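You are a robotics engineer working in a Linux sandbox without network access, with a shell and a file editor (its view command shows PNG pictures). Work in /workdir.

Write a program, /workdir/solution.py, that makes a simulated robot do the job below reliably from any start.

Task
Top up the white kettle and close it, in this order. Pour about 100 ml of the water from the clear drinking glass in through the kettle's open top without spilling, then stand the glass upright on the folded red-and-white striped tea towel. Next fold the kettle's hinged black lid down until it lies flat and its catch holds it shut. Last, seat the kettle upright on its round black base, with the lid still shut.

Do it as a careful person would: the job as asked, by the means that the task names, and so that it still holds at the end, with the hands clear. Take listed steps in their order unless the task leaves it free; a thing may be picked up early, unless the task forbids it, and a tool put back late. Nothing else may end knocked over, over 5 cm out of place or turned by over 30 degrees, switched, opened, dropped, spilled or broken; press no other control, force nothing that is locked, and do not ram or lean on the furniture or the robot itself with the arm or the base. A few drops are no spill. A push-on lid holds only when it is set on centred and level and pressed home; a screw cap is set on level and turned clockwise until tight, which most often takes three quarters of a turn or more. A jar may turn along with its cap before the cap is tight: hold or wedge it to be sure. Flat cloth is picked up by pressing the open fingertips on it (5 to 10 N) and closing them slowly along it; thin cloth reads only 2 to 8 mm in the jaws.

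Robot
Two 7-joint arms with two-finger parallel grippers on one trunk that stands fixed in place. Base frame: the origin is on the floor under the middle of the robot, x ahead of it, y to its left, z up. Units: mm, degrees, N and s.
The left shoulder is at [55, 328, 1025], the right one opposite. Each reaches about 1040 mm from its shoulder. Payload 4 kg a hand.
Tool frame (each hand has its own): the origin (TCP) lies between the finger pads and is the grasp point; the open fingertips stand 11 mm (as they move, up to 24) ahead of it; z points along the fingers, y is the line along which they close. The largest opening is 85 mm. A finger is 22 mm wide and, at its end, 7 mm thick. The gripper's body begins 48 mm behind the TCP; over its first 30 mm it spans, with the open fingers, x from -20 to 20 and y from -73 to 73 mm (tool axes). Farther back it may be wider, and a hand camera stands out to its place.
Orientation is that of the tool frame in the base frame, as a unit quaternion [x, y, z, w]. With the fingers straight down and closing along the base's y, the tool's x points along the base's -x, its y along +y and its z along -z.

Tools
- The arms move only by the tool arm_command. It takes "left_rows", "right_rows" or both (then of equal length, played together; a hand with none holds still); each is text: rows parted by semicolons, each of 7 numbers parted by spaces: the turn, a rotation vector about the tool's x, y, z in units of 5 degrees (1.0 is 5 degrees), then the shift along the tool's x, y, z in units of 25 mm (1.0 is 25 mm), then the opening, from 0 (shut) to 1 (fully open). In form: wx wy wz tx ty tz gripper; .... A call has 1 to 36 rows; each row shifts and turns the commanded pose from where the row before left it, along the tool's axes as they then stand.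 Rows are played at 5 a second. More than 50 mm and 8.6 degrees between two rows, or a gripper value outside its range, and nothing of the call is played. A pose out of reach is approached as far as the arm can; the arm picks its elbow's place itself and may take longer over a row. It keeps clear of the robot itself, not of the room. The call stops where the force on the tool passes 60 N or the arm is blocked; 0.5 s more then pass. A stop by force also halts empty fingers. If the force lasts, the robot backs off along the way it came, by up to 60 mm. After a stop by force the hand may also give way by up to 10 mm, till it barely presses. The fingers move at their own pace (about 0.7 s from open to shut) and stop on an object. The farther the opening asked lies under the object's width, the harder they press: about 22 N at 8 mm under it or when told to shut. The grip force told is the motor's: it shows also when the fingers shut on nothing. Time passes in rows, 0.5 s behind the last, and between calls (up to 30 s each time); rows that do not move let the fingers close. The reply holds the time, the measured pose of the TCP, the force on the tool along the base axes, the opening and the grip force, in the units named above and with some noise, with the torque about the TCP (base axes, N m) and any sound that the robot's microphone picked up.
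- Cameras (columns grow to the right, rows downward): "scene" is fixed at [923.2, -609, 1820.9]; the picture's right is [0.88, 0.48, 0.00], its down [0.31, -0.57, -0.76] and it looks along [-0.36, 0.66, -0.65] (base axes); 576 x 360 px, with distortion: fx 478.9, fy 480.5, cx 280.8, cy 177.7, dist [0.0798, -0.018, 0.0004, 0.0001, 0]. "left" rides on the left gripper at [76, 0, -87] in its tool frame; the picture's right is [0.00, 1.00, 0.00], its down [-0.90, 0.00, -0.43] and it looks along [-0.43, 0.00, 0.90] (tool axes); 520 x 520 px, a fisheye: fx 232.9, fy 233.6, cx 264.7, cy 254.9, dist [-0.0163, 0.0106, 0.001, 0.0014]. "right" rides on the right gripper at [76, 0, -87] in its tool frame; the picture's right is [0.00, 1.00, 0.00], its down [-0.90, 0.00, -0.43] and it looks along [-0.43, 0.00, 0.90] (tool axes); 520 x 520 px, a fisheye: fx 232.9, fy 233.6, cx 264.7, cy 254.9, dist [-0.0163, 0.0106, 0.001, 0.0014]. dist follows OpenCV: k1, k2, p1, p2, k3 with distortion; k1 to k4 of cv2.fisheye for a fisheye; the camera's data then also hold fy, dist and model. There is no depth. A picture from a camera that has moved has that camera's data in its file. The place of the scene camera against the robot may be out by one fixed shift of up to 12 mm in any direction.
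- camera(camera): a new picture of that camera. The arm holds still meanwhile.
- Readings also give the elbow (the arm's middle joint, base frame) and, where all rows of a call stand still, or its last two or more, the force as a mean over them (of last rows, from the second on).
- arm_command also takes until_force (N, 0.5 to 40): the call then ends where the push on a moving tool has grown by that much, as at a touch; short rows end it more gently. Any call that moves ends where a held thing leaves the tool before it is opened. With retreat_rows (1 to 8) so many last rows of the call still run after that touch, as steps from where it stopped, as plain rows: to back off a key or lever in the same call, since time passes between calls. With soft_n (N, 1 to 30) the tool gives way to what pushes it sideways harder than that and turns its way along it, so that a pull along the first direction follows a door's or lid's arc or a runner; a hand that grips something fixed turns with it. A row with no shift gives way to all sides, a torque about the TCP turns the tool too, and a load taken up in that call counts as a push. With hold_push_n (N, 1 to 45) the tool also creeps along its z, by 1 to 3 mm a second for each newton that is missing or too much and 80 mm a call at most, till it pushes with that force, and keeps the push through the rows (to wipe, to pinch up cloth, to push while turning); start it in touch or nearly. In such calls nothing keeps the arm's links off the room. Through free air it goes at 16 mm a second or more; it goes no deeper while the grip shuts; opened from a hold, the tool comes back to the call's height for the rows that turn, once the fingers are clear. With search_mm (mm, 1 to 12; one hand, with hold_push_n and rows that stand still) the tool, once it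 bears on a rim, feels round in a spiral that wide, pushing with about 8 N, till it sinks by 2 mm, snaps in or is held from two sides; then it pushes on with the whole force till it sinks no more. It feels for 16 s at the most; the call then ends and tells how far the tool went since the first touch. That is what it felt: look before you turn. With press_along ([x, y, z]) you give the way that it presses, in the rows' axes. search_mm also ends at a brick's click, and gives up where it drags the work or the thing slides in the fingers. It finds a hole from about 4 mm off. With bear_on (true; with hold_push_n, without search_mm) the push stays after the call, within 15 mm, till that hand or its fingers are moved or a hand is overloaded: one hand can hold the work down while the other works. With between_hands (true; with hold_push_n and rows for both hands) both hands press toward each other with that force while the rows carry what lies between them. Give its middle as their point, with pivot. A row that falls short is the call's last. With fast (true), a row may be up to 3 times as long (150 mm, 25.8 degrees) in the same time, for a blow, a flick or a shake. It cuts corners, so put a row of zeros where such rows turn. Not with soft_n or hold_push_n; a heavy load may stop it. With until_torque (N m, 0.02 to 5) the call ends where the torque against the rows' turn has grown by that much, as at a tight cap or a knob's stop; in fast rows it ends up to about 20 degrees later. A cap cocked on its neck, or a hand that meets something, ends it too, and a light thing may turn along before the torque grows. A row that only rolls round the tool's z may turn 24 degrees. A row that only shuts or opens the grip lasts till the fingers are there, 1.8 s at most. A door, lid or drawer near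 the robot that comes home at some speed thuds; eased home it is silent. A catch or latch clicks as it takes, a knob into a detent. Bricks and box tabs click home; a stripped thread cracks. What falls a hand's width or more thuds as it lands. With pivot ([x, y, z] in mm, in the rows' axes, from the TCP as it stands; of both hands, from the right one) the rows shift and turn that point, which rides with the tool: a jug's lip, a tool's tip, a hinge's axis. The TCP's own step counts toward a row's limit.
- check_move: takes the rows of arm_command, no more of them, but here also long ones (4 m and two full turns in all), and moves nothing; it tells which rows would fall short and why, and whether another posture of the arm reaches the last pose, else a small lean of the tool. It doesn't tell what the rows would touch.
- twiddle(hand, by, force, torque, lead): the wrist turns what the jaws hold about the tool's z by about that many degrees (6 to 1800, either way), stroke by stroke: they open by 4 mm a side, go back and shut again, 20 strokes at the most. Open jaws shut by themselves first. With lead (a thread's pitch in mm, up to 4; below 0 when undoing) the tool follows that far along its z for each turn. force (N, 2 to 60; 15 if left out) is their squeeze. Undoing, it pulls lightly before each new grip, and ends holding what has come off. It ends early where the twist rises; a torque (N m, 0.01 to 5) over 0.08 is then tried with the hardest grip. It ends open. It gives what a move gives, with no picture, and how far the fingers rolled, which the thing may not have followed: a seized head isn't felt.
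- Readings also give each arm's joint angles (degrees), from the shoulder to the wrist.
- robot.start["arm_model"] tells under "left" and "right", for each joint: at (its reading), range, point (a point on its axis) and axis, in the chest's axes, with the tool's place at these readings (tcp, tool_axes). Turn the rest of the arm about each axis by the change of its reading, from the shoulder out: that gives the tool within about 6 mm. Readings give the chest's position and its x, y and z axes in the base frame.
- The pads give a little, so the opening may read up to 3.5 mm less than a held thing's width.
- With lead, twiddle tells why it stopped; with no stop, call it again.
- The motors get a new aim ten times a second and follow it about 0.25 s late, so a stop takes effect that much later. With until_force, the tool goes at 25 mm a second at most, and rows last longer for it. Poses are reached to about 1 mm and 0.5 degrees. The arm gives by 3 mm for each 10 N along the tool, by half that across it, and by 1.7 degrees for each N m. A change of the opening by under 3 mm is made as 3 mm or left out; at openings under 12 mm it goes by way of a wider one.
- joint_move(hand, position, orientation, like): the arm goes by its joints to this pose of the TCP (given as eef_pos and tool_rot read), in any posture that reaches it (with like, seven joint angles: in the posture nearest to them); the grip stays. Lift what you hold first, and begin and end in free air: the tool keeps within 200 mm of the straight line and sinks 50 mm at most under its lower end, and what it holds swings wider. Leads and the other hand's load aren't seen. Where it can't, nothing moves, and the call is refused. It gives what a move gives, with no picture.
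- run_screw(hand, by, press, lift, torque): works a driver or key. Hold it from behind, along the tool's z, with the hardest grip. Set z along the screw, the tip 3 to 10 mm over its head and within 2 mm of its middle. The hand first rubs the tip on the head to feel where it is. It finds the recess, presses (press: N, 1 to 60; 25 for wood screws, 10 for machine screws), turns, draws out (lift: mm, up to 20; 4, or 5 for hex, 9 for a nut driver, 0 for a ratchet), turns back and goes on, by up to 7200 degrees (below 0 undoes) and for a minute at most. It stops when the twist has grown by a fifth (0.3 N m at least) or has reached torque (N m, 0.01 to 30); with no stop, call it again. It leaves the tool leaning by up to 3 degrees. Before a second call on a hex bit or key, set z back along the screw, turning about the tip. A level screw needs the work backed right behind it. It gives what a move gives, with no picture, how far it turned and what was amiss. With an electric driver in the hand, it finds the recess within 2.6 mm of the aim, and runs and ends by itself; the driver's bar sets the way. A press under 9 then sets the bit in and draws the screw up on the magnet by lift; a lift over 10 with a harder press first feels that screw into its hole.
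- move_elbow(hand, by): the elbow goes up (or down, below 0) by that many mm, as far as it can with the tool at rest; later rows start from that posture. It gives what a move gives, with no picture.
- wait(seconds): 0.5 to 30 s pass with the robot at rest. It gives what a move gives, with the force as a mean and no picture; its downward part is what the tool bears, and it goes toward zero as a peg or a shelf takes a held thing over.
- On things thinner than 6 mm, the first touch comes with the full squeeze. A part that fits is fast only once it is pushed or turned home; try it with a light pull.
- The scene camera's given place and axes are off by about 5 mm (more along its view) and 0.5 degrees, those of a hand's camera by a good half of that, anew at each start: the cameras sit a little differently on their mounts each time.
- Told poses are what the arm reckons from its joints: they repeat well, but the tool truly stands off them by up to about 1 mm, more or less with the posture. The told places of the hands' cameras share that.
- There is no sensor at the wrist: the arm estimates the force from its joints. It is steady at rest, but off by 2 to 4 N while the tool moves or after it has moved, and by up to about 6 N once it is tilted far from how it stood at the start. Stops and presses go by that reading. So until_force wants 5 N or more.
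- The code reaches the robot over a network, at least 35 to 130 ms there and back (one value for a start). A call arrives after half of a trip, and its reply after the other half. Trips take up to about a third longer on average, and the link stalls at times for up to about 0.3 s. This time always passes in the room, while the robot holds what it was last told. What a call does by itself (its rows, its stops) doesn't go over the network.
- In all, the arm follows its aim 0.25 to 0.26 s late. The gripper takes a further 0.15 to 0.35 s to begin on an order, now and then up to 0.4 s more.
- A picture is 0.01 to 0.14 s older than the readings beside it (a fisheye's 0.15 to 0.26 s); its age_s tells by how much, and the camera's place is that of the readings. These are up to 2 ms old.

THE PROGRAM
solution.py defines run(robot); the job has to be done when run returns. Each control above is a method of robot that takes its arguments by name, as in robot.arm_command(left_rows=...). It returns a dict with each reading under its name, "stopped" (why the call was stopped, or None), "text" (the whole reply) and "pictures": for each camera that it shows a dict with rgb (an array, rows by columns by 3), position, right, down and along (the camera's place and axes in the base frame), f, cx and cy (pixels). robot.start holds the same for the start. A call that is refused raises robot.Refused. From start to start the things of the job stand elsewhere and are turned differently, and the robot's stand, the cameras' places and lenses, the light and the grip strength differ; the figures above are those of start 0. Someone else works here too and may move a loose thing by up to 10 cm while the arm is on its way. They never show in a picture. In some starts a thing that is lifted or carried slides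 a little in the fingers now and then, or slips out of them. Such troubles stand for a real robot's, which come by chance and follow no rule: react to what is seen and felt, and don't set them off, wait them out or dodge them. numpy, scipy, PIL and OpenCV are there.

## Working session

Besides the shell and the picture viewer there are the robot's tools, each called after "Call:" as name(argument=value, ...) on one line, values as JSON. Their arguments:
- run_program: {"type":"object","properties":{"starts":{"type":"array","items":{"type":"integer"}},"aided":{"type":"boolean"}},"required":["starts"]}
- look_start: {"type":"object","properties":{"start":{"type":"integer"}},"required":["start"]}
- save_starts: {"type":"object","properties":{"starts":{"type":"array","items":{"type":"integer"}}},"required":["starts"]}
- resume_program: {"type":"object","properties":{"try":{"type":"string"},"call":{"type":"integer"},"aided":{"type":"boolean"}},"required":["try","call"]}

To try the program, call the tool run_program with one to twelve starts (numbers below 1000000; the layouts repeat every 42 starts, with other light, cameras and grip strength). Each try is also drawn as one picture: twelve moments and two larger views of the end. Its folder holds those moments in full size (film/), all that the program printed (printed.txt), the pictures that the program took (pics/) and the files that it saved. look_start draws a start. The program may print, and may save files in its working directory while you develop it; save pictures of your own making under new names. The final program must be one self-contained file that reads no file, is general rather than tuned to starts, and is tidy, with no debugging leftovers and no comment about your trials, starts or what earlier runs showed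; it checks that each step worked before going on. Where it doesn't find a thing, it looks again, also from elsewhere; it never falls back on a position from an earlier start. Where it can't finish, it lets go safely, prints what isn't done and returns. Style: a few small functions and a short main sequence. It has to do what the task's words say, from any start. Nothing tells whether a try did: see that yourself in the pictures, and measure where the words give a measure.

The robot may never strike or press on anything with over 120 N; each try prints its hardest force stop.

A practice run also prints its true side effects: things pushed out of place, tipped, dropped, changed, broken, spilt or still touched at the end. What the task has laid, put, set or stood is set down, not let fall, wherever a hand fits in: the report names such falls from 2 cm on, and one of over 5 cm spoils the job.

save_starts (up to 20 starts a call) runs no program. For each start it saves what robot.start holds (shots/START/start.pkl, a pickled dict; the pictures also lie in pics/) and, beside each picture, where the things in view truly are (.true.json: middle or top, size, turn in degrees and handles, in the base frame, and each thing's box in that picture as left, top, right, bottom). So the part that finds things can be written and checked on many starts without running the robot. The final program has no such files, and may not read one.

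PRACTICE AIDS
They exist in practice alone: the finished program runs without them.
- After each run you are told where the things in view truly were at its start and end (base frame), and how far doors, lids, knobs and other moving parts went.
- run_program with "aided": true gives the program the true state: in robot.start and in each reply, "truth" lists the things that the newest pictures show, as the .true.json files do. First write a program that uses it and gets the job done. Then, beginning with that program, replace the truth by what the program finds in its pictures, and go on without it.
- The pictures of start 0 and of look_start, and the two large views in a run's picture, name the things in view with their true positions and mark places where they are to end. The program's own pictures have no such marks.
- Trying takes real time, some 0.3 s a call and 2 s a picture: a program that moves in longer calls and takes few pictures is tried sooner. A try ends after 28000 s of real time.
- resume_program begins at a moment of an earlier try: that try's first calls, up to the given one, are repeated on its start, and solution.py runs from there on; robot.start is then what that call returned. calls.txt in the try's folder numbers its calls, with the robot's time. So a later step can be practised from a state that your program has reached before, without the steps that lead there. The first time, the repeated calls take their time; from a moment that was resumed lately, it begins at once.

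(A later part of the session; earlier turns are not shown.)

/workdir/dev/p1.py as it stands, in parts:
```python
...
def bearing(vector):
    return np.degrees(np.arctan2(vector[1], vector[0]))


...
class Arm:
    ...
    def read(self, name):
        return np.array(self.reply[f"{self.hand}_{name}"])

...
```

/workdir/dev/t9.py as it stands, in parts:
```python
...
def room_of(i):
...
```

```bash
cd /workdir; cat dev/p2a.py dev/p2b.py dev/p3.py
```

```text
# ---------------------------------------------------------------- pictures

class Picture:
    def __init__(self, data, error=np.zeros(6)):
        self.data = data
        self.told = pose(data["position"])
        self.told[:3, :3] = np.column_stack([data["right"], data["down"], data["along"]])
        self.camera = self.told @ pose(error[:3], error[3:])
        self.rgb = data["rgb"].astype(np.float32)
        self.light = np.log(cv2.GaussianBlur(self.rgb.mean(2), (0, 0), 0.7) + 25)

    def project(self, points):
        x, y, z = np.moveaxis((points - self.camera[:3, 3]) @ self.camera[:3, :3], -1, 0)
        k, off_axis = self.data["dist"], np.hypot(x, y) + 1e-9
        if self.data["model"] == "fisheye":
            angle = np.arctan2(off_axis, z)
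            radius = angle * np.polyval([*k[::-1], 1], angle ** 2)
        else:
            slope = np.minimum(off_axis / np.maximum(z, 1e-6), 1.5)
            radius = slope * np.polyval([k[4], k[1], k[0], 1], slope ** 2)
        return np.stack([self.data["cx"] + self.data["f"] * radius * x / off_axis,
                         self.data["cy"] + self.data["fy"] * radius * y / off_axis], -1)

    def sample(self, image, points):
        """The image's values where rows of points appear; zero outside it."""
        return cv2.remap(image, self.project(points).astype(np.float32), None, cv2.INTER_LINEAR)

    def speckle(self):
        """How strongly each place is speckled like the granite, which reads about 1."""
        xx, yy, xy = (cv2.Sobel(self.light, -1, *order) for order in ((2, 0), (0, 2), (1, 1)))
        spots = cv2.medianBlur(np.clip(400 * np.sqrt(np.abs(xx * yy - xy * xy)), 0, 255).astype(np.uint8), 11)
        return spots.astype(np.float32) / np.percentile(spots, 96)


def largest_patch(mask, least):
    mask = cv2.morphologyEx(mask.astype(np.uint8), cv2.MORPH_OPEN, np.ones((least, least), np.uint8))
    _, labels, stats, _ = cv2.connectedComponentsWithStats(mask)
    if len(stats) < 2:
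        raise Unfinished("the worktop is not in view")
    return labels == 1 + np.argmax(stats[1:, cv2.CC_STAT_AREA])


def worktop_middle(picture):
    plane = grid(np.arange(0, 1300, 5), np.arange(-1200, 1200, 5), [WORKTOP])[:, :, 0]
    return plane[largest_patch(picture.sample(picture.speckle(), plane) > 0.45, 11)].mean(0)


def overview(arm, middle):
    """Three tool poses high over the worktop that look at it from different sides."""
    yaw, distance = bearing(middle - arm.shoulder), np.hypot(*(middle - arm.shoulder)[:2])
    point = middle - 150 * heading(yaw) + 400 * UP
    pitch = np.interp(distance, [550, 770], [68, 45])
    return [tool(point + 80 * side * heading(yaw + 90), yaw + 10 * side, pitch, -40 * side) for side in (0, -1, 1)]


def grain(picture, plane):
    """The fine pattern that the picture shows on the worktop's plane, with unit contrast."""
    flat = picture.sample(picture.light, plane)
    fine = cv2.GaussianBlur(flat, (0, 0), 1) - cv2.GaussianBlur(flat, (0, 0), 3)
    return np.clip(fine / np.sqrt(cv2.GaussianBlur(fine ** 2, (0, 0), 3) + 1e-4), -2, 2)


def matches(first, second, plane):
    """Places on the plane where the two pictures show the same patch of granite."""
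    a, b = grain(first, plane), grain(second, plane)
    pairs = []
    for row, column in itertools.product(range(20, len(a) - 20, 14), repeat=2):
        fit = cv2.matchTemplate(b[row - 20:row + 21, column - 20:column + 21],
                                a[row - 10:row + 11, column - 10:column + 11], cv2.TM_CCOEFF_NORMED)
        fine = cv2.resize(fit, None, fx=9, fy=9, interpolation=cv2.INTER_CUBIC)
        if fit.max() > 0.7 and np.mean(fit > 0.5 * fit.max()) < 0.05:
            shift = (np.array(np.unravel_index(fine.argmax(), fine.shape)) - 94) / 9
            pairs.append([plane[row, column], plane[row, column] + (plane[1, 1] - plane[0, 0]) * [*shift, 0]])
    return np.reshape(pairs, (-1, 2, 3))


def camera_error(pictures, plane):
    """How the hand camera sits off its told place: the error with which its views of the granite agree."""
    found = [(views, matches(*views, plane)) for views in itertools.combinations(pictures, 2)]

    def on_worktop(picture, points, error):
        camera = picture.told @ pose(error[:3], error[3:])
        rays = placed(camera @ np.linalg.inv(picture.told), points) - camera[:3, 3]
        return (camera[:3, 3] + rays * (WORKTOP - camera[2, 3]) / rays[:, 2:])[:, :2]

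    def misfit(error):
        gaps = [on_worktop(a, pairs[:, 0], error) - on_worktop(b, pairs[:, 1], error) for (a, b), pairs in found]
        return np.r_[np.vstack(gaps).ravel(), error / [3, 3, 3, 0.3, 0.3, 0.3]]

    result=least_squares(misfit, np.zeros(6), loss="cauchy", f_scale=0.7)
    return result.x


def bare_worktop(pictures, plane):
    """Where on the plane two pictures agree on the granite's pattern."""
    grains = [grain(picture, plane) * (picture.sample(picture.speckle(), plane) > 0.3) for picture in pictures]
    agreement = np.max([cv2.blur(a * b, (15, 15)) for a, b in itertools.combinations(grains, 2)], 0)
    return cv2.morphologyEx((agreement > 0.4).astype(np.uint8), cv2.MORPH_OPEN, np.ones((15, 15), np.uint8)) > 0


def find_walls(plane, bare, shoulder):
    """The worktop's long straight outer edges that do not face the robot, as normals and distances."""
    normals = ring(1, 0, 720)
    outline = plane[bare & ~binary_erosion(bare, border_value=1)] @ normals.T
    edges = np.percentile(plane[bare][::9] @ normals.T, 98, axis=0) + np.arange(0, 60, 2)[:, None]
    votes = np.array([np.exp(-((outline - edge) / 6) ** 2).sum(0) for edge in edges])
    length, distance = votes.max(0), edges[votes.argmax(0), np.arange(len(normals))]
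    length[normals @ shoulder > distance] = 0
    rivals = maximum_filter1d(np.maximum(length, np.roll(length, 360)), 240, mode="wrap")
    is_wall = (length == rivals) & (length > 40)
    return normals[is_wall], distance[is_wall]


# ---------------------------------------------------------------- the things

GLASS_TOP, GLASS_RADIUS = 92.0, 39.0
KETTLE_TOP, MOUTH_RADIUS = 196.0, 61.0
HINGE, LID_OPEN = np.array([63.0, 0.0, 199.0]), 82.0
HANDLE = line([(66, 0, 178), (108, 0, 178), (126, 0, 158), (126, 0, 55), (108, 0, 35), (78, 0, 35)])
TOWEL_TOP, BASE_FLOOR, BASE_TOP, BASE_RADIUS = 17.0, 17.0, 23.0, 89.5
STAR = 11 * np.vstack([np.eye(3), -np.eye(3)])


def lid_frame(angle):
    """The lid's frame in the kettle's; it lies along -x from the hinge."""
    return pose(HINGE, (0, angle, 0))


def lid_shape(angle):
    lid = lathe((61, 0), (20, 12), (12, 28)) - [61, 0, 0]
    return placed(lid_frame(angle), lid[lid[:, 0] > -110])


SWITCH = line([(78, 0, 20), (115, 0, 20)]) @ pose(turn=59 * UP)[:3, :3]
SHAPES = {"kettle": np.vstack([lathe((78, 0), (78, 20), (MOUTH_RADIUS, KETTLE_TOP)),
                               line([(-64, 0, 165), (-81, 0, KETTLE_TOP)]),
                               (np.vstack([HANDLE, SWITCH])[:, None] + STAR).reshape(-1, 3)]),
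          "glass": lathe((34, 0), (GLASS_RADIUS + 1, GLASS_TOP)),
          "towel": grid(np.arange(-80, 81, 16), np.arange(-80, 81, 16), [TOWEL_TOP]).reshape(-1, 3),
          "base": lathe((BASE_RADIUS, 0), (BASE_RADIUS, BASE_TOP)),
          "bottle": lathe((31, 0), (31, 130), (18, 165), (18, 188)),
          "tin": lathe((37, 0), (37, 82))}


class World(dict):
    """The pose of each thing by its name, with the walls, the idle arm and the lid's angle."""

    def __init__(self, walls, idle_arm):
        self.walls, self.idle_arm, self.lid_angle = walls, idle_arm, LID_OPEN

    def shape(self, name):
        return np.vstack([SHAPES[name], lid_shape(self.lid_angle)]) if name == "kettle" else SHAPES[name]

    def but(self, **poses):
        """A copy in which the named things stand elsewhere."""
        other = copy.copy(self)
        other.update(poses)
        return other


# ---------------------------------------------------------------- planning

ENOUGH, LEAST = 25.0, 5.0
SHOULDER_TORQUE = 34.5
LEANS = np.array([0, 20, -20, 40, -40, 60, -60, 80, -80])


def hand_spheres(opening):
    half = opening / 2
    paired = np.array([(0, half + 4, 8, 10), (0, half + 5, -12, 11), (0, half + 10, -35, 15),
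                       (0, 30 + 0.55 * half, -62, 21), (0, 14, -105, 36), (50, 22, -162, 28)])
    single = [(0, 0, -70, 22), (76, 0, -97, 26), (0, 0, -140, 40), (0, 0, -180, 40), (0, 0, -220, 40),
              (0, 0, -260, 42), (0, 0, -HAND, 55)]
    return np.vstack([paired, paired * [1, -1, 1, 1], single])


class Room:
    """Tells by how many mm a way keeps clear of the things, the walls and the ends of the arm's reach and strength."""

    def __init__(self, arm, world, without=(), held=None, opening=OPEN):
        self.arm, self.walls, self.spheres = arm, world.walls, hand_spheres(opening)
        name, grip = held or (None, None)
        self.kettle_in_hand = grip[:3, 3] if name == "kettle" else None
        if held and name not in without:
            load = placed(grip, world.shape(name)[::5 if name == "glass" else 13])
            self.spheres = np.vstack([self.spheres, np.c_[load, np.zeros(len(load))]])
        self.things = cKDTree(np.vstack([world.idle_arm] + [
            placed(world[other], world.shape(other)) for other in world if other not in (name, *without)]))

    def clearance(self, points):
        walls = np.min(self.walls[1] - points @ self.walls[0].T, -1, initial=np.inf)
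        return np.min([self.things.query(points, distance_upper_bound=110)[0], walls], 0)

    def strength(self, poses, elbows):
        """The torque that the second joint has to spare where it bears the kettle, at 10 mm for each N m."""
        if self.kettle_in_hand is None:
            return np.inf
        foot = placed(poses, self.kettle_in_hand[None])
        arms = [(point - self.arm.shoulder)[..., :2] for point in (elbows, wrist_of(poses)[:, None], poses[:, None, :3, 3], foot)]
        moment = sum(weight * arm for weight, arm in zip((19.5, 19.4, 10.4, 15.0), arms)) / 1000
        spare = SHOULDER_TORQUE - np.sum(moment * unit(arms[0]), -1)
        return np.where(foot[..., 2] > WORKTOP + 35, LEAST + 10 * spare, np.inf)

    def margins(self, poses, leans, drift=0):
        """The margin at each pose for each lean. With drift, the elbow may follow the wrist sideways."""
        wrists = wrist_of(poses)[:, None]
        span = np.linalg.norm(wrists - self.arm.shoulder, axis=-1)
        reach = np.minimum(UPPER_ARM + FOREARM - span, span - 250) + 0 * leans
        if reach.min() < -10:
            return reach
        elbows = self.arm.elbow_for(wrists, leans[..., None])
        bend = np.degrees(np.arccos(np.sum(unit(wrists - elbows) * poses[:, None, :3, 2], -1).clip(-1, 1)))
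        limb = np.concatenate([np.linspace(wrists, elbows, 5)[1:], [elbows + drift * (wrists - wrists[0])]])
        limb = np.minimum(self.clearance(limb), limb[..., 2] - WORKTOP) - np.reshape([45, 45, 50, 65, 65], (-1, 1, 1))
        centres = placed(poses, self.spheres[:, :3])
        hand = np.minimum(self.clearance(centres), centres[..., 2] - WORKTOP + 15) - self.spheres[:, 3]
        return np.min(np.broadcast_arrays(reach, 2 * (115 - bend), limb.min(0), hand.min(1, keepdims=True),
                                          self.strength(poses, elbows)), 0)

    def score(self, plan):
        """The plan's margin, as far as it matters, and the lean of the elbow that gives it."""
        margins = self.margins(blend(plan, 25, 12), LEANS, drift=1).min(0)
        best = np.argmax(np.minimum(margins, 1.5 * ENOUGH) - np.abs(LEANS) / 20)
        return min(margins[best], ENOUGH), LEANS[best]

    def best_score(self, plans):
        return max((self.score(plan)[0] for plan in plans.values()), default=-np.inf)

    def detours(self, start, goal):
        """States above and around the ends and the middle of a way."""
        middle = blend([start[0], goal[0]], np.inf, np.inf, 2)[1]
        for place, lean, up in itertools.product((start[0], middle, goal[0]), {start[1], goal[1]}, (0, 80, 170, 270)):
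            ahead, out = (heading(bearing(way)) for way in (place[:3, 2], place[:3, 3] - self.arm.shoulder))
            for shift in (0 * out, -110 * ahead, -200 * out, 130 * out):
                yield pose(shift + up * UP) @ place, lean

    def leg(self, start, end):
        """The close poses from one (pose, lean) state to another, with their leans and margins."""
        poses = blend([start[0], end[0]], 25, 5, abs(end[1] - start[1]) / 5)
        leans = np.linspace(start[1], end[1], len(poses))[:, None]
        return poses, leans, self.margins(poses, leans)

    def route(self, start, joints, plan, lean):
        """The shortest and clearest legs to a plan's start, after which the joints can follow it; None if there are none."""
        arm, goal = self.arm, (plan[0], lean)
        least = min(LEAST, *(self.leg(end, end)[2].min() - 3 for end in (start, goal)))
        states = [start, goal] + [via for via in self.detours(start, goal) if self.leg(via, via)[2].min() > LEAST]
        places = np.array([np.r_[place[:3, 3], wrist_of(place), 3 * lean] for place, lean in states])
        lengths = np.linalg.norm(places[:, None] - places, axis=2) + 60 * (1 - np.eye(len(states)))
        queue, reached, best = [], {}, (np.inf, None)

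        def branch(here, cost, joints, legs):
            for there in set(range(1, len(states))) - {here}:
                estimate = cost + lengths[here, there] + lengths[there, 1]
                heapq.heappush(queue, (estimate, len(queue), id(legs), cost, here, there, joints, legs))

        branch(0, 0, joints, [])
        for _ in range(600):
            if not queue or queue[0][0] > 0.8 * best[0]:
                break
            *_, cost, here, there, joints, legs = heapq.heappop(queue)
            poses, leans, margins = self.leg(states[here], states[there])
            postures = arm.postures(poses, leans, joints)
            cost += lengths[here, there] * (1 + np.mean(np.maximum(2 * ENOUGH - margins, 0) ** 2) / 400)
            node = (there, *np.sign(postures[-1, [1, 5]]))
            if margins.min() > least and arm.allows(postures) and cost < reached.get(node, np.inf):
                reached[node], legs = cost, legs + [(poses[1:], postures[1:])]
                branch(there, cost, postures[-1], legs)
                if there == 1 and cost < best[0] and self.suits(plan, lean, postures[-1]):
                    best = cost, legs
        return best[1]

    def suits(self, plan, lean, joints):
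        """Whether the joints can follow the plan. An open, level hand needs its wrist bent upward, to turn its load later."""
        picking = self.arm.opening == OPEN and plan[0][2, 2] > -0.52 and len(plan) > 1
        return not (picking and joints[5] > 0) and self.arm.allows(self.arm.postures(blend(plan, 25, 5), lean, joints))


def ranked(room, plans, start):
    """The keys and leans of the plans that are clear; the clearest and the nearest to the start come first."""
    choices = []
    for key, plan in plans.items():
        (score, lean), (mm, degrees) = room.score(plan), apart(start, plan[0])
        if score > LEAST:
            choices.append((score * (1 - (mm / 150 + degrees / 30 + abs(lean) / 40) / 40), key, lean))
    return [(key, lean) for _, key, lean in sorted(choices, key=lambda choice: -choice[0])]


YAWS = range(-180, 180, 10)
PINCH_OPENING, HOOK_OPENING = 38.0, 60.0
GLASS_GRIPS = {15: (55, 6), 30: (32, 5)}


def glass_grip(pitch):
    """The glass's pose in the tool; a steeper hand takes it nearer to its rim."""
    under_rim, short = GLASS_GRIPS[pitch]
    return np.linalg.inv(tool((-short, 0, GLASS_TOP - under_rim), 0, pitch))


def kettle_grip(side):
    """The kettle's pose in the tool: one finger hooks under the handle's bend, the other backs its bar."""
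    return np.linalg.inv(tool((125.5, 10 * side, 122), 90 * side, 10, 50 * side))


def view_plans(target):
    point = target[:3, 3]
    return {(yaw, pitch): [tool(point + rise * UP - back * heading(yaw), yaw, pitch)]
            for yaw in YAWS for pitch, back, rise in ((30, 230, 160), (35, 150, 130), (60, 60, 170))}


def take_plans(world, grip):
    plans = {}
    for yaw in YAWS:
        grasp = pose(world["glass"][:3, 3], yaw * UP) @ np.linalg.inv(grip)
        plans[yaw] = [pose(-80 * heading(yaw) + 10 * UP) @ grasp, grasp, pose(50 * UP) @ grasp]
    return plans


def pouring(world, grip, yaw, side, tilt):
    """The tool's pose with the glass tilted sideways and its lip just past the mouth's middle."""
    toward = heading(yaw + 90 * side)
    height = KETTLE_TOP + np.interp(tilt, [0, 35, 60], [125, 98, 72])
    lip = world["kettle"][:3, 3] + 10 * toward + height * UP
    upright = pose(lip - GLASS_RADIUS * toward - GLASS_TOP * UP, yaw * UP)
    return turned(upright, tilt * np.cross(UP, toward), lip) @ np.linalg.inv(grip)


def pour_plans(world, grip, last_tilt=75):
    plans = {}
    for yaw, side in itertools.product(YAWS, (1, -1)):
        tilts = [pouring(world, grip, yaw, side, tilt) for tilt in np.linspace(0, last_tilt, 4)]
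        plans[yaw, side] = [pose(-110 * heading(yaw) + 10 * UP) @ tilts[0], *tilts]
    return plans


def stand_plans(world, grip):
    plans = {}
    for yaw in YAWS:
        down = pose(world["towel"][:3, 3] + TOWEL_TOP * UP, yaw * UP) @ np.linalg.inv(grip)
        back = -heading(yaw)
        plans[yaw] = [pose(80 * back + 90 * UP) @ down, pose(20 * UP) @ down, down, pose(75 * back + 20 * UP) @ down]
    return plans


def pinch_plans(world, goal):
    """Pinch the kettle's handle or rim, where the hand clears the lid, and slide the kettle to the goal."""
    kettle, hand, lid = world["kettle"], hand_spheres(PINCH_OPENING), cKDTree(lid_shape(world.lid_angle))
    pinches = [tool((120, 0, 165), 180, pitch) for pitch in (20, 40)]
    pinches += [tool((105, 0, 176), yaw, pitch) for yaw, pitch in ((180, 70), (0, 70), (0, 50))]
    for spot, side, pitch in itertools.product((-135, -115, -95, -75, 75, 95, 115, 135), (90, -90), (45, 60, 80)):
        pinches.append(tool(54 * heading(spot) + 5 * heading(spot + side) + (KETTLE_TOP - 12) * UP, spot + side, pitch))
    plans = {}
    for key, pinch in enumerate(pinches):
        way = blend([pose(60 * UP) @ pinch, pinch], 10, 90)
        if np.min(lid.query(placed(way, hand[:, :3]))[0] - hand[:, 3]) > 8:
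            plans[key] = [kettle @ way[0], *blend([kettle, goal], 25, 10) @ pinch, goal @ way[0]]
    return plans


def lid_plans(world):
    """From the side, the shut fingertips follow the back of the lid down, beside its knob."""
    plans = {}
    for side, swerve, pitch in itertools.product((1, -1), (-20, 0, 20), (25, 35, 50)):
        def pushing(angle, gap):
            tip = lid_frame(angle) @ [-86, -28 * side, gap, 1]
            return world["kettle"] @ tool(tip[:3], 90 * side + swerve, pitch) @ pose(-18 * UP)

        ready = pushing(LID_OPEN, 42)
        arc = [pushing(angle, 18) for angle in np.linspace(LID_OPEN, 12, 7)]
        plans[side, swerve, pitch] = [ready @ pose(-90 * UP), ready, *arc, pushing(0, 18)]
    return plans


def hook_plan(world, side):
    hooked = world["kettle"] @ np.linalg.inv(kettle_grip(side))
    low = pose(-14 * UP) @ hooked
    return [low @ pose(-70 * UP), low, hooked]


def lift_plans(arm, hooked):
    """Lift the kettle, after drawing it nearer if it stands too far off for the arm's strength."""
    plans, inward = {}, bearing(arm.shoulder - hooked[:3, 3])
    for pull, swerve in [(0, 0), *itertools.product((50, 100, 150, 200), (0, 35, -35))]:
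        drawn = pose(pull * heading(inward + swerve)) @ hooked
        plans[pull, swerve] = [hooked, drawn, pose(95 * UP) @ drawn]
    return plans


def seat_plans(arm, world, grip, short):
    """Come down short of a base that is too far off for the arm's strength, and go on just over its rim."""
    base, plans = world["base"][:3, 3], {}
    inward = short * heading(bearing(arm.shoulder - base))
    for yaw in range(-180, 180, 5):
        seated = pose(base + BASE_FLOOR * UP, yaw * UP) @ np.linalg.inv(grip)
        plans[yaw] = [pose(shift) @ seated for shift in (inward + 85 * UP, inward + 14 * UP, 14 * UP, 0 * UP)]
    return plans


def seat_score(arm, world, grip):
    """How well the kettle can be seated with that grip, and how far short of the base it then comes down."""
    room = Room(arm, world, ("base",), ("kettle", grip), HOOK_OPENING)
    scores = {short: room.best_score(seat_plans(arm, world, grip, short)) for short in (0, 25, 50, 75)}
    return max((min(score, 15) - short / 10 - 50 * (score < LEAST + 2), short) for short, score in scores.items())


def hook_score(arm, world, side):
    return Room(arm, world, ("kettle",)).score(hook_plan(world, side))[0]


def lid_score(arm, world):
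    return Room(arm, world, ("kettle",), opening=0).best_score(lid_plans(world)) if world.lid_angle else ENOUGH


def pour_score(arm, world, pitch):
    grip = glass_grip(pitch)
    return Room(arm, world, (), ("glass", grip), 76).best_score(pour_plans(world, grip))


def glass_score(arm, world, pitch):
    """How well the glass can be taken and stood with the hand at that pitch; a level hand is preferred."""
    room, grip = Room(arm, world, ("glass", "towel")), glass_grip(pitch)
    return min(room.best_score(take_plans(world, grip)), room.best_score(stand_plans(world, grip))) - pitch / 3


def strokes(start, goal):
    return blend([start, goal], 75, 50)


def can_slide(arm, world, goal):
    """Whether the kettle keeps clear of the other things on its way, and can be pinched for each stroke."""
    room, stages = Room(arm, world, ("kettle",), opening=PINCH_OPENING), strokes(world["kettle"], goal)
    clear = room.clearance(placed(blend(stages, 15, 8), SHAPES["kettle"])).min(1)
    return clear.min() > min(clear[0] - 2, 10) and all(
        room.best_score(pinch_plans(world.but(kettle=start), end)) > 2 * LEAST for start, end in zip(stages, stages[1:]))


def best_place(arm, world, score):
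    """Where the kettle scores best: as it stands, or else turned and drawn toward the arm by as little as will do."""
    kettle = world["kettle"]
    best, place, inward = score(world), kettle, (arm.shoulder - kettle[:3, 3]) * [1, 1, 0]
    pulls = [pull for pull in (0, 60, 120, 180) if not pull or np.linalg.norm(inward) - pull > 600]
    for cost, turn, pull in sorted((5 + abs(turn) / 40 + pull / 50, turn, pull)
                                   for turn in range(-165, 166, 15) for pull in pulls):
        if ENOUGH - cost > best:
            goal = pose(pull * unit(inward)) @ kettle @ pose(turn=turn * UP)
            value = score(world.but(kettle=goal)) - cost
            if value > best and can_slide(arm, world, goal):
                best, place = value, goal
    return place
```

```bash
cd /workdir; cat dev/p4.py dev/devw.py dev/aid.py dev/sim.py dev/util.py dev/sl.py
```

```text
# ---------------------------------------------------------------- the steps

def survey(robot):
    """Choose the arm, raise it over the worktop and find the walls and the things."""
    middle = worktop_middle(Picture(robot.start["pictures"]["scene"]))
    arm, idle = sorted((Arm(robot, hand) for hand in ("left", "right")),
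                       key=lambda arm: np.linalg.norm(arm.shoulder - middle))
    raised, views, pictures = arm.pose, overview(arm, middle), []
    raised[:3, 3] = arm.shoulder + 300 * heading(bearing(raised[:3, 3] - arm.shoulder)) + 255 * UP
    arm.go([raised])
    arm.unwind(arm.postures(views[0][None], 0, np.zeros(7))[0])
    for view in views:
        arm.go([view])
        pictures.append(arm.look())
    plane = middle + grid(*[np.arange(-600, 600, 2.5)] * 2, [0])[:, :, 0]
    arm.camera_error = camera_error(pictures, plane)
    pictures = [Picture(picture.data, arm.camera_error) for picture in pictures]
    idle_tool, idle_joints = idle.chain(idle.joints)
    idle_arm = line([*idle_joints[1:], idle_tool[:3, 3]], 25)[:, None] + 5.5 * STAR
    world = World(find_walls(plane, bare_worktop(pictures, plane), arm.shoulder), idle_arm.reshape(-1, 3))
    find_things(arm, world, pictures, plane)
    footprints = np.vstack([placed(world[name], SHAPES[name]) for name in world])
    world.walls = world.walls[0], np.maximum(world.walls[1], np.max(footprints @ world.walls[0].T, 0) + 2)
    return arm, world


def travel(arm, world, plan, lean):
    """Go to the plan's start; if need be, the empty hand first unwinds its wrist high over the worktop."""
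    room, start = Room(arm, world, (), arm.load, arm.width), (arm.pose, arm.lean)
    legs = room.route(start, arm.joints, plan, lean)
    if not legs and not arm.load:
        yaw = bearing(world["kettle"][:3, 3] + world["towel"][:3, 3] - 2 * arm.shoulder)
        rests = {bend: arm.senses * [yaw, 8, 0, 90, 0, bend, 0] for bend in (-20, 20)}
        for rest in rests.values():
            legs = legs or room.route((arm.chain(rest)[0], 0), rest, plan, lean)
            if legs:
                break
        rising = legs and room.route(start, arm.joints, [arm.chain(rests[20 * np.sign(arm.joints[5])])[0]], 0)
        if not rising:
            print(' cannot', end='')
            return False
        print(' unwind', end='')
        for leg in rising:
            arm.take(*leg)
        arm.unwind(rests[20 * np.sign(arm.joints[5])])
        arm.take([arm.chain(rest)[0]], [rest])
    for leg in legs or ():
        arm.take(*leg)
    print(' cannot' if legs is None else '', end='')
    return legs is not None


def approach(arm, world, name, planner, touching=True):
    """Go to the start of the best plan and look at the thing from there; plan anew if something has moved."""
    for _ in range(5):
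        plans, room = planner(), Room(arm, world, (name,) * touching, arm.load, arm.width)
        for key, lean in ranked(room, plans, arm.pose)[:12]:
            if travel(arm, world, plans[key], lean):
                break
        else:
            raise Unfinished(f"there is no clear way to the {name}")
        if room.score(plans[key])[0] < 20 or (arm.load or [''])[0]=='kettle': print(' [%s %s l%d m%.0f]' % (name, key, lean, room.score(plans[key])[0]), end='')
        if locate(arm, world, name) < 12:
            return key, planner()[key]
    raise Unfinished(f"the {name} does not stay in its place")


def inspect(arm, world, name):
    approach(arm, world, name, lambda: view_plans(world[name]), touching=False)


def arrange_kettle(arm, world, score):
    """Slide and turn the kettle, stroke by stroke, if that makes room for the steps to come."""
    goal = best_place(arm, world, score)
    if goal is not world["kettle"]: print(' arrange', np.round(apart(world["kettle"], goal)), end='')
    for _ in range(7):
        if np.all(np.less(apart(world["kettle"], goal), (15, 7))):
            return
        arm.grip(PINCH_OPENING)
        _, plan = approach(arm, world, "kettle", lambda: pinch_plans(world, strokes(world["kettle"], goal)[1]))
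        arm.follow(plan[:2], 15, until_force=15)
        if apart(arm.pose, plan[1])[0] < 5 and 3 < arm.grip(0) < 28:
            arm.follow(plan[2:-1], 10, 4)
        arm.grip(PINCH_OPENING)
        arm.go([pose(60 * UP) @ arm.pose])
        locate(arm, world, "kettle")


def take_glass(arm, world):
    pitch = max(GLASS_GRIPS, key=lambda pitch: glass_score(arm, world, pitch))
    arrange_kettle(arm, world, lambda world: pour_score(arm, world, pitch))
    arm.grip(OPEN)
    inspect(arm, world, "glass")
    for _ in range(3):
        _, plan = approach(arm, world, "glass", lambda: take_plans(world, glass_grip(pitch)))
        arm.go(plan[:2], 12)
        arm.load = ("glass", glass_grip(pitch))
        arm.grip(0)
        if arm.holds():
            arm.follow(plan[2:], 6)
            if arm.holds():
                arm.look()
                return
        arm.load = None
        arm.grip(OPEN)
        arm.go(plan[:1], 15)
    raise Unfinished("the glass cannot be held")


def pour(arm, world):
    (yaw, side), plan = approach(arm, world, "kettle", lambda: pour_plans(world, arm.load[1]), False)
    last_tilt = 68
    tilts = [pouring(world, arm.load[1], yaw, side, tilt) for tilt in np.r_[0:30:6, 30:last_tilt:2, last_tilt]]
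    arm.go(tilts[:1], 20)
    arm.follow(tilts[1:6], 20)
    arm.look()
    arm.follow(tilts[6:], 20)
    arm.robot.wait(seconds=2)
    arm.look()
    arm.follow(tilts[:5:-4] + [tilts[5]], 20)
    arm.look()
    arm.follow(tilts[4::-1], 20)
    arm.look()
    arm.go(plan[:1], 20)


def set_down(arm, expected):
    """Lower the tool until it bears at the expected height, or again and again above it."""
    for _ in range(3):
        arm.follow([pose(-8 * UP) @ expected], 3, until_force=8)
        if arm.pose[2, 3] < expected[2, 3] + 3:
            return
    print(' down %.1f' % (arm.pose[2, 3] - expected[2, 3]), end='')


def stand_glass(arm, world):
    _, plan = approach(arm, world, "towel", lambda: stand_plans(world, arm.load[1]))
    arm.go(plan[:2], 15)
    set_down(arm, plan[2])
    world["glass"], arm.load = arm.pose @ arm.load[1], None
    arm.grip(OPEN)
    arm.go(plan[3:], 12)
    locate(arm, world, "glass")


def best_side(arm, world):
    """Make the kettle ready for shutting and lifting, and tell from which side to hook its handle."""
    seats = {side: seat_score(arm, world, kettle_grip(side))[0] for side in (1, -1)}

    def carry_score(world, side):
        return min(hook_score(arm, world, side), ENOUGH + 2 * (seats[side] - max(seats.values())))

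    print(' seats', np.round(list(seats.values())), end='')
    arrange_kettle(arm, world, lambda world: min(lid_score(arm, world), max(carry_score(world, side) for side in seats)))
    return max(seats, key=lambda side: carry_score(world, side))


def shut_lid(arm, world):
    best_side(arm, world)
    arm.grip(0)
    for _ in range(3):
        _, plan = approach(arm, world, "kettle", lambda: lid_plans(world))
        arm.heard_click = False
        arm.follow(plan[:-1], 12)
        set_down(arm, plan[-1])
        arm.go([pose(60 * UP) @ arm.pose])
        if arm.heard_click:
            world.lid_angle = 0
            return
    raise Unfinished("the lid does not stay shut")


def seat_kettle(arm, world):
    arm.grip(OPEN)
    inspect(arm, world, "base")
    side = best_side(arm, world)
    arm.grip(OPEN)
    inspect(arm, world, "kettle")
    _, plan = approach(arm, world, "kettle", lambda: {side: hook_plan(world, side)})
    arm.go(plan[:2], 12)
    arm.go(plan[2:3], 5)
    arm.grip(HOOK_OPENING)
    arm.load = ("kettle", kettle_grip(side))
    room, plans = Room(arm, world, (), arm.load, arm.width), lift_plans(arm, plan[2])
    key = max(plans, key=lambda key: min(room.margins(blend(plans[key], 25, 12), arm.lean[None]).min(), 20) - key[0] / 50)
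    print(' lift', key, end='')
    arm.go(plans[key][1:], 6)
    locate(arm, world, "kettle")
    short = seat_score(arm, world, arm.load[1])[1]
    print(' short', short, end='')
    yaw, plan = approach(arm, world, "base", lambda: seat_plans(arm, world, arm.load[1], short))
    locate(arm, world, "kettle")
    plan = seat_plans(arm, world, arm.load[1], short)[yaw]
    arm.go(plan[:2], 6)
    arm.go(plan[2:3], 4)
    locate(arm, world, "kettle")
    plan = seat_plans(arm, world, arm.load[1], short)[yaw]
    arm.go(plan[2:], 3)
    locate(arm, world, "kettle")
    arm.load = None
    plan = hook_plan(world, side)
    arm.follow([pose(-5 * UP) @ arm.pose], 3)
    arm.opening = OPEN
    arm.go([plan[1], plan[1], plan[0]], 6)
    locate(arm, world, "kettle")
    inspect(arm, world, "base")


def run(robot):
    arm, world = survey(robot)
    take_glass(arm, world)
    pour(arm, world)
    stand_glass(arm, world)
    shut_lid(arm, world)
    seat_kettle(arm, world)
# dev helpers: true world of a saved start
def true_poses(T):
    W={}
    if 'kettle' in T:
        k=T['kettle']; c=np.array(k['centre'][:2]+[0.])-33*heading(k['yaw']); c[2]=k['foot_top_z'][0] if k['tilt']==0 else k['centre'][2]-98
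        W['kettle']=pose(c,k['yaw']*UP); lid=T.get('kettle lid')
        if k['tilt'] and lid and lid['centre'][2]-k['centre'][2]<115:
            d=(np.array(lid['centre'])-k['centre'])@W['kettle'][:3,:3]; ty=np.degrees(np.arctan2(d[0],d[2])-np.arctan2(4.7-33,101)); tx=-np.degrees(np.arctan2(d[1],101))
            K=pose(k['centre'],k['yaw']*UP)@pose(turn=(tx,ty,0)); W['kettle']=K@pose((-33,0,-98))
    for a,b in (('glass','drinking glass'),('towel','folded tea towel'),('base','kettle base'),('bottle','bottle of washing-up liquid'),('tin','empty condensed milk tin')):
        if b in T:
            t=T[b]; c=t.get('centre') or t['top']; W[a]=pose(list(c[:2])+[c[2]-46 if a=='glass' else WORKTOP],t['yaw']*UP*(a=='towel'))
    return W
def idle_points(arm):
    tool_pose,points=arm.chain(arm.joints)
    spine=line([*points[1:],tool_pose[:3,3]],25)
    return (spine[:,None]+5.5*STAR).reshape(-1,3)

# ---- dev harness: truth in place of perception, and logging
import pickle,sys,traceback
np.set_printoptions(precision=1,suppress=True,linewidth=200)
LOG=[]; TRACE=[]; TRUTH={}; META={}
class Proxy:
    def __init__(s,robot): s._r=robot; s.start=robot.start; s.Refused=robot.Refused; s.n=0; s.last=robot.start; s.note(robot.start)
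    def note(s,r):
        for t in r.get('truth',[]): TRUTH.setdefault(t['name'],{}).update(t)
    def __getattr__(s,name):
        def call(**k):
            r=getattr(s._r,name)(**k); s.n+=1
            if name=='camera':
                s.note(r); st=[f.name for f in traceback.extract_stack()]; st=st[st.index('_run') if '_run' in st else 0:]
                LOG.append(dict(where=[x for x in st if x in globals() and x not in('run','look')],n=s.n,cam=k['camera'],pic=r['pictures'][k['camera']],truth=r.get('truth'),all=copy.deepcopy(TRUTH),last={a:b for a,b in s.last.items() if a not in('pictures','truth')}))
            elif name!='check_move':
                s.last=r; TRACE.append((s.n,name,{a:b for a,b in r.items() if a not in('pictures','truth')}))
                if 'heard' in r['text']: print(' [%d'%s.n,[l for l in r['text'].split('\n') if 'heard' in l][0][7:40]+']',end='')
            return r
        return call
def find_things(arm,world,pictures,plane):
    arm.robot.camera(camera='scene')
    world.update(true_poses(TRUTH)); n,d=world.walls
    if len(d)==2:
        b,s=(0,1) if np.cross(n[0],n[1])[2]>0 else (1,0); corner=np.linalg.solve(n[:,:2],d)
        for nm,(a,c) in (('bottle',(98,566)),('tin',(76,467))): world[nm]=pose(np.r_[corner,WORKTOP]-a*n[b]-c*n[s])
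    META.update(hand=arm.hand,walls=world.walls,err=arm.camera_error,idle=world.idle_arm,world=dict(world),middle=plane.mean((0,1)))
    print('walls',len(world.walls[1]),end='')
def locate(arm,world,name):
    arm.look(); LOG[-1]['name']=name; LOG[-1]['load']=arm.load; arm.robot.camera(camera='scene'); LOG[-1]['name']=name; LOG[-1]['load']=arm.load
    old=world[name]; new=true_poses(TRUTH); world.update(new)
    d=np.linalg.norm((old-world[name])[:2,3])
    if d>6 and not(arm.load and arm.load[0]==name) and 'seat_kettle' not in LOG[-1]['where'][-2:]: print(' MOVED',name,(world[name]-old)[:2,3],end='')
    if arm.load and arm.load[0]=='glass':
        slide=(arm.pose@arm.load[1])[2,3]-world['glass'][2,3]
        if abs(slide)>4: print(' SLID %.0f'%slide,end=''); arm.load=('glass',arm.load[1]@pose(-slide*UP)); d=max(d,abs(slide))
    if arm.load and arm.load[0]=='kettle' and name=='kettle': arm.load=('kettle',np.linalg.inv(arm.pose)@world['kettle'])
    return d
_real=run
def run(robot):
    try: _real(Proxy(robot))
    except Exception as e: print(' FAILED',repr(e)[:130],[f.name for f in traceback.extract_tb(sys.exc_info()[2])][2:5],end='')
    if 'kettle base' in TRUTH:
        W=true_poses(TRUTH); print(' END',(W['kettle']-W['base'])[:2,3],'z',TRUTH['kettle']['centre'][2]-1025,'tilt',TRUTH['kettle']['tilt'])
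    META['trace']=TRACE; META['start']={k:v for k,v in robot.start.items()}
    pickle.dump((META,LOG),open('log.pkl','wb'))
# kinematic stand-in for the robot: runs the whole program offline with truth
import sys,time,pickle,io,contextlib
for f in('p1','p2a','p2b','p3','p4','devw'): exec(open(f+'.py').read())
import t9
np.set_printoptions(precision=0,suppress=True,linewidth=200)
class Fake:
    Refused=RuntimeError
    def __init__(s,arm): s.arm=arm; s.start=arm.robot.start; s.q=arm.joints; s.w=85.; s.n=0; s.worst=0
    def reply(s):
        a=s.arm; _,pts=a.chain(s.q); P=s.P; h=a.hand; s.n+=1
        return {h+'_eef_pos':P[:3,3],h+'_tool_rot':Rotation.from_matrix(P[:3,:3]).as_quat(),h+'_joint angles':s.q,h+'_elbow':pts[3],h+'_gripper_width':s.w,h+'_ft_force':np.array([0,0,-15.]),'stopped':None,'text':'click'}
    def joint_move(s,hand,position,like,orientation):
        like=np.array(like); d=np.abs(like-s.q)
        if s.arm.load:
            P=s.arm.chain((s.q+like)/2)[0]; s.worst=max(s.worst,np.degrees(np.arccos((P@s.arm.load[1])[2,2].clip(-1,1))))
        s.q=like; s.P=pose(position,np.degrees(Rotation.from_quat(orientation).as_rotvec())); return s.reply()
    def wait(s,seconds): return s.reply()
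    def arm_command(s,**k):
        a=s.arm; P=a.pose; lean=a.lean; Ps=[]
        for row in k[a.hand+'_rows'].split(';'):
            r=np.array(row.split(),float); P=P@pose(r[3:6]*25,r[:3]*5); Ps.append(P)
        lo,hi=np.transpose(a.model['range']); s.q=a.postures(np.array(Ps),lean,s.q)[-1]; s.P=P
        if np.any(s.q<lo) or np.any(s.q>hi): print(' RANGE',s.q,end='')
        s.w=r[6]*85 if r[6]>0 else 74 if a.load else 9 if sys._getframe(3).f_code.co_name=='arrange_kettle' else 0
        f=sys._getframe(2)
        if f.f_code.co_name=='arrange_kettle' and s.w==0: s.w=9; f.f_locals['world']['kettle']=P@np.linalg.inv(a.pose)@f.f_locals['world']['kettle']
        return s.reply()
def locate(arm,world,name): return 0
Arm.look=lambda s:None
for i in map(int,sys.argv[1:]):
    a0,w0=t9.room_of(i%42); arm=Arm(a0.robot,a0.hand); w=World(w0.walls,w0.idle_arm); w.update(w0); arm.robot=F=Fake(arm); t=time.time(); print(i,end='')
    if i>=42:
        rng=np.random.default_rng(i); nm=('glass','kettle','towel')[i//42%3]
        for _ in range(100):
            m=pose(rng.uniform(50,100)*heading(rng.uniform(0,360)))@w[nm]; pts=placed(m,w.shape(nm)); flat=lambda p:p*[1,1,0]
            if cKDTree(flat(np.vstack([placed(w[o],w.shape(o)) for o in w if o!=nm]))).query(flat(pts))[0].min()>15 and (w.walls[1]-pts@w.walls[0].T).min()>15 and (w.walls[1]-pts@w.walls[0].T)[:,0].max()<610: w[nm]=m; break
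    mid=(w['kettle'][:3,3]+w['towel'][:3,3])/2; v=overview(arm,mid)[2]; F.q=arm.postures(v[None],0,np.zeros(7))[0]; F.P=v; arm.reply=F.reply()
    try:
        for step in (take_glass,pour,stand_glass,shut_lid,seat_kettle): step(arm,w); print(' |',end='')
    except Unfinished as e: print(' FAILED',e,end='')
    print(' n%d dev%.1f t%.0f'%(F.n,F.worst,time.time()-t),flush=True)
import pickle,json,numpy as np,cv2
def load(i): return pickle.load(open(f'/workdir/shots/{i}/start.pkl','rb'))
def truth(i):
    T={}
    for c in ['left','right','scene']:
        for t in json.load(open(f'/workdir/shots/{i}/pics/000_{c}.true.json'))['things']:
            T.setdefault(t['name'],{}).update(t)
    return T
def project(p,P):
    P=np.asarray(P,float)-p['position']
    x,y,z=P@np.array(p['right']),P@np.array(p['down']),P@np.array(p['along'])
    k=p['dist']
    if p['model']=='fisheye':
        r=np.hypot(x,y)+1e-9; t=np.arctan2(r,z); t2=t*t
        s=t*(1+t2*(k[0]+t2*(k[1]+t2*(k[2]+t2*k[3]))))/r
        u,v=x*s,y*s
    else:
        x,y=x/z,y/z; r2=x*x+y*y; s=1+r2*(k[0]+r2*(k[1]+r2*k[4]))
        u=x*s+2*k[2]*x*y+k[3]*(r2+2*x*x); v=y*s+k[2]*(r2+2*y*y)+2*k[3]*x*y
    return np.stack([p['cx']+p['f']*u,p['cy']+p['fy']*v],-1)
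def rect(p,xs,ys,z=910):
    X,Y=np.meshgrid(xs,ys,indexing='ij')
    uv=project(p,np.stack([X,Y,np.full_like(X,z,dtype=float)],-1)).astype(np.float32)
    return cv2.remap(p['rgb'],uv[...,0],uv[...,1],cv2.INTER_LINEAR)
def loadpic(f):
    f=f.replace('.png','').replace('.json','')
    p=json.load(open(f+'.json')); p['rgb']=cv2.imread(f+'.png')[:,:,::-1].copy()
    for k in('position','right','down','along','dist'): p[k]=np.array(p[k],float)
    return p
def save(f,rgb): cv2.imwrite(f,np.ascontiguousarray(rgb[:,:,::-1]))
def grid(ims,n):
    ims=list(ims)
    while len(ims)%n: ims.append(np.zeros_like(ims[0]))
    return np.vstack([np.hstack(ims[r:r+n]) for r in range(0,len(ims),n)])
import sys,pickle,glob,cv2,numpy as np
from util import grid
# sl.py RUNGLOB cam indices ncol scale
run,cam,idx,n,sc=sys.argv[1],sys.argv[2],sys.argv[3],int(sys.argv[4]),float(sys.argv[5])
ims=[]
for d in sorted(glob.glob(f'/workdir/runs/{run}')):
    M,L=pickle.load(open(d+'/log.pkl','rb'))
    L=[l for l in L if (l['cam']=='scene')==(cam=='scene')]
    sel=list(enumerate(L))
    sel=eval('sel['+idx+']') if idx[0] in '0123456789:-' else [s for s in sel if eval(idx,{'w':s[1]['where'],'name':s[1].get('name'),'i':s[0]})]
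    for i,l in sel:
        im=cv2.resize(l['pic']['rgb'][:,:,::-1],None,fx=sc,fy=sc,interpolation=cv2.INTER_CUBIC if sc>1 else cv2.INTER_AREA).copy()
        cv2.putText(im,'%s %d %s %s'%(d.split('start')[-1],i,l['where'][0],l.get('name','')),(2,14),0,0.45,(0,255,255),1); ims.append(im)
cv2.imwrite('/workdir/dev/v.png',grid(ims,n))
```

View /workdir/start0/pics/000_scene.png

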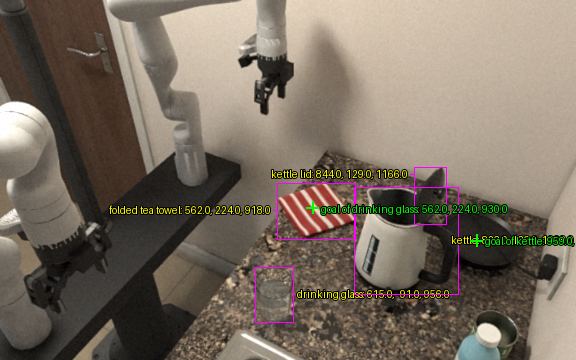

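```bash
cd /workdir/dev; cat t9.py; cat > tab2.py <<'E'
for f in('p1','p2a','p2b','p3','p4','devw'): exec(open(f+'.py').read())
import t9
for i in range(42):
    a,w=t9.room_of(i); s=a.shoulder
    def pol(n):
        d=w[n][:3,3]-s; return '%4.0f@%4.0f'%(np.hypot(*d[:2]),bearing(d))
    k=w['kettle']; rel=(bearing(k[:3,0])-bearing(k[:3,3]-s)+180)%360-180
    print(i,a.hand[0],'K',pol('kettle'),'h%5.0f'%rel,'B',pol('base'),'G',pol('glass'),'T',pol('towel'),'KB %.0f'%np.linalg.norm(k[:3,3]-w['base'][:3,3]))
E
python tab2.py; nproc; free -g
```

```text
import sys,time,pickle
for f in('p1','p2a','p2b','p3','devw'): exec(open(f+'.py').read())
from util import load,truth
np.set_printoptions(precision=0,suppress=True,linewidth=200)
class R: pass
def room_of(i):
    r=R(); r.start=load(i); T=truth(i)
    if 'kettle base' not in T: T['kettle base']={'top':[900,300,927],'yaw':0}
    W=true_poses(T); b=W['base'][:3,3]; th=45 if b[1]>600 else -45 if b[1]<0 else 0
    n=np.array([heading(th),heading(th+90)]); d=np.array([1108.,450.])
    if not th:
        d=np.array([1108.,495.]); 
        if b[1]>355 or W['towel'][1,3]>385: d[1]=545
        if b[0]>975 or i in (5,29): d[0]=1158
    arms=sorted((Arm(r,h) for h in('left','right')),key=lambda a:np.linalg.norm(a.shoulder-W["towel"][:3,3]))
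    w=World((n,d),idle_points(arms[1])); w.update(W)
    for nm,(a,c) in (('bottle',(98,566)),('tin',(76,467))): w[nm]=pose(n[0]*(d[0]-a)+n[1]*(d[1]-c)+WORKTOP*UP)
    w.walls=n,np.maximum(d,np.max(np.vstack([placed(w[k],SHAPES[k]) for k in w])@n.T,0)+2)
    return arms[0],w
if __name__=='__main__':
  for i in map(int,sys.argv[1:]):
    arm,w=room_of(i); t=time.time()
    pitch=max(GLASS_GRIPS,key=lambda p:glass_score(arm,w,p)); gs=glass_score(arm,w,pitch)+pitch/3
    def show(a,b): return np.array([apart(a,b)[0],turn_of(b@np.linalg.inv(a))[2]])
    g=best_place(arm,w,lambda w:pour_score(arm,w,pitch)); m1=show(w['kettle'],g); w=w.but(kettle=g); ps=pour_score(arm,w,pitch)
    w=w.but(glass=pose(17*UP)@w['towel'])
    while arm.strength < 40 and max(seat_score(arm, w, side) for side in (1, -1)) < 2 * LEAST: arm.strength += 0.3
    seats={s:seat_score(arm,w,s) for s in(1,-1)}
    cs=lambda w,s:min(hook_score(arm,w,s),ENOUGH+seats[s]-max(seats.values()))
    g=best_place(arm,w,lambda w:min(lid_score(arm,w),max(cs(w,s) for s in seats))); m2=show(w['kettle'],g); w=w.but(kettle=g)
    s=max(seats,key=lambda s:cs(w,s))
    hp=hook_plan(w,s); ln=Room(arm,w,('kettle',)).score(hp)[1]; room,plans=Room(arm,w,(),('kettle',kettle_grip(s)),64),lift_plans(arm,hp[2]); sc={k:room.margins(blend(plans[k],25,12),ln[None]).min() for k in plans}; k=max(sc,key=lambda k:min(sc[k],20)-k[0]/50)
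    print(i,arm.hand[0],'p%d %.0f'%(pitch,gs),m1,'pour %.0f'%ps,m2,'lid %.0f'%lid_score(arm,w),'side',s,'hook %.0f'%hook_score(arm,w,s),'seats',np.array(list(seats.values())),'%.1f'%arm.strength,'lift',k,'%.0f'%sc[k],'t%.0f'%(time.time()-t),flush=True)
0 l K  759@ -14 h    2 B  904@  -1 G  699@ -37 T  518@ -12 KB 244
1 l K  911@ -25 h  114 B  898@  -0 G  613@ -25 T  549@   1 KB 387
2 l K  418@  34 h -134 B  562@  59 G  691@  17 T  338@  73 KB 255
3 l K  852@ -16 h  -82 B  842@  -2 G  670@ -33 T  585@ -12 KB 209
4 l K  865@ -20 h  -78 B  833@  -2 G  743@ -38 T  583@ -19 KB 269
5 l K  898@ -17 h  -72 B  879@   0 G  631@ -18 T  592@   3 KB 264
6 l K  718@ -15 h   17 B  881@   8 G  634@ -34 T  651@   3 KB 362
7 l K  817@ -13 h  -89 B  861@   2 G  691@ -31 T  526@ -11 KB 225
8 l K  840@ -16 h   23 B  948@  -0 G  647@ -16 T  570@  -0 KB 275
9 l K  693@ -19 h -149 B  858@   1 G  732@ -32 T  566@  10 KB 310
10 r K  645@ -19 h -128 B  856@  -8 G  423@ -20 T  543@   8 KB 255
11 l K  847@ -21 h  118 B  825@   1 G  731@ -33 T  531@ -19 KB 328
12 l K  824@ -21 h  113 B  855@  -2 G  586@ -28 T  502@   1 KB 292
13 l K  890@ -24 h  -76 B  838@  -6 G  689@ -29 T  551@  -1 KB 277
14 l K  795@ -21 h  142 B  899@   3 G  509@ -24 T  532@   1 KB 366
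15 l K  603@  26 h  -71 B  606@  56 G  404@  21 T  367@  48 KB 314
16 l K  828@ -10 h  -88 B  842@   4 G  611@ -28 T  562@   9 KB 210
17 r K  635@ -25 h   76 B  804@  -4 G  421@ -22 T  600@  13 KB 310
18 l K  804@ -23 h -117 B  873@   1 G  596@ -39 T  638@  -1 KB 355
19 l K  862@ -13 h -168 B  812@   3 G  649@ -36 T  568@  11 KB 235
20 l K  783@ -28 h  -98 B  836@   1 G  568@ -35 T  552@   6 KB 407
21 l K  814@ -16 h -167 B  908@   1 G  742@ -32 T  644@   7 KB 275
22 l K  584@  25 h   80 B  684@  52 G  482@   6 T  310@  24 KB 309
23 l K  785@ -24 h -153 B  845@  -2 G  563@ -34 T  647@   0 KB 320
24 l K  878@ -16 h  -86 B  889@   2 G  667@ -25 T  600@   2 KB 272
25 l K  827@ -28 h  102 B  898@  -0 G  647@ -40 T  564@   4 KB 426
26 r K  653@ -21 h -127 B  827@ -11 G  430@ -22 T  489@  -0 KB 223
27 l K  858@ -17 h -160 B  898@  -0 G  956@ -26 T  515@  -2 KB 253
28 l K  845@ -15 h  -77 B  813@   3 G  672@ -35 T  571@ -12 KB 266
29 l K  859@ -13 h  -89 B  859@   3 G  821@ -30 T  609@  10 KB 243
30 l K  825@ -15 h -154 B  790@   1 G  651@ -34 T  548@   7 KB 233
31 l K  863@ -17 h  109 B  872@   6 G  685@ -23 T  567@  11 KB 352
32 l K  841@ -13 h  -83 B  851@   0 G  623@ -22 T  575@  -5 KB 199
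33 l K  877@ -16 h  -86 B  862@   3 G  746@ -35 T  561@   3 KB 286
34 l K  875@ -25 h  148 B  897@  -0 G  642@ -26 T  561@   5 KB 376
35 l K  835@ -15 h  -74 B  899@   3 G  675@ -35 T  548@  12 KB 282
36 r K  625@ -23 h -124 B  827@ -11 G  333@  -5 T  521@   5 KB 255
37 l K  861@ -25 h -148 B  852@   5 G  595@ -38 T  575@   6 KB 443
38 l K  796@ -15 h   13 B  763@  -0 G  955@ -28 T  554@ -12 KB 209
39 l K  735@ -24 h   20 B  873@   1 G  644@ -42 T  641@   3 KB 368
40 l K  850@ -19 h  -67 B  749@   1 G  642@ -21 T  526@  -1 KB 287
41 l K  779@ -10 h  -89 B  899@   3 G  582@ -34 T  611@  11 KB 222
2
               total        used        free      shared  buff/cache   available
Mem:               3           0           3           0           0           3
Swap:              0           0           0
```

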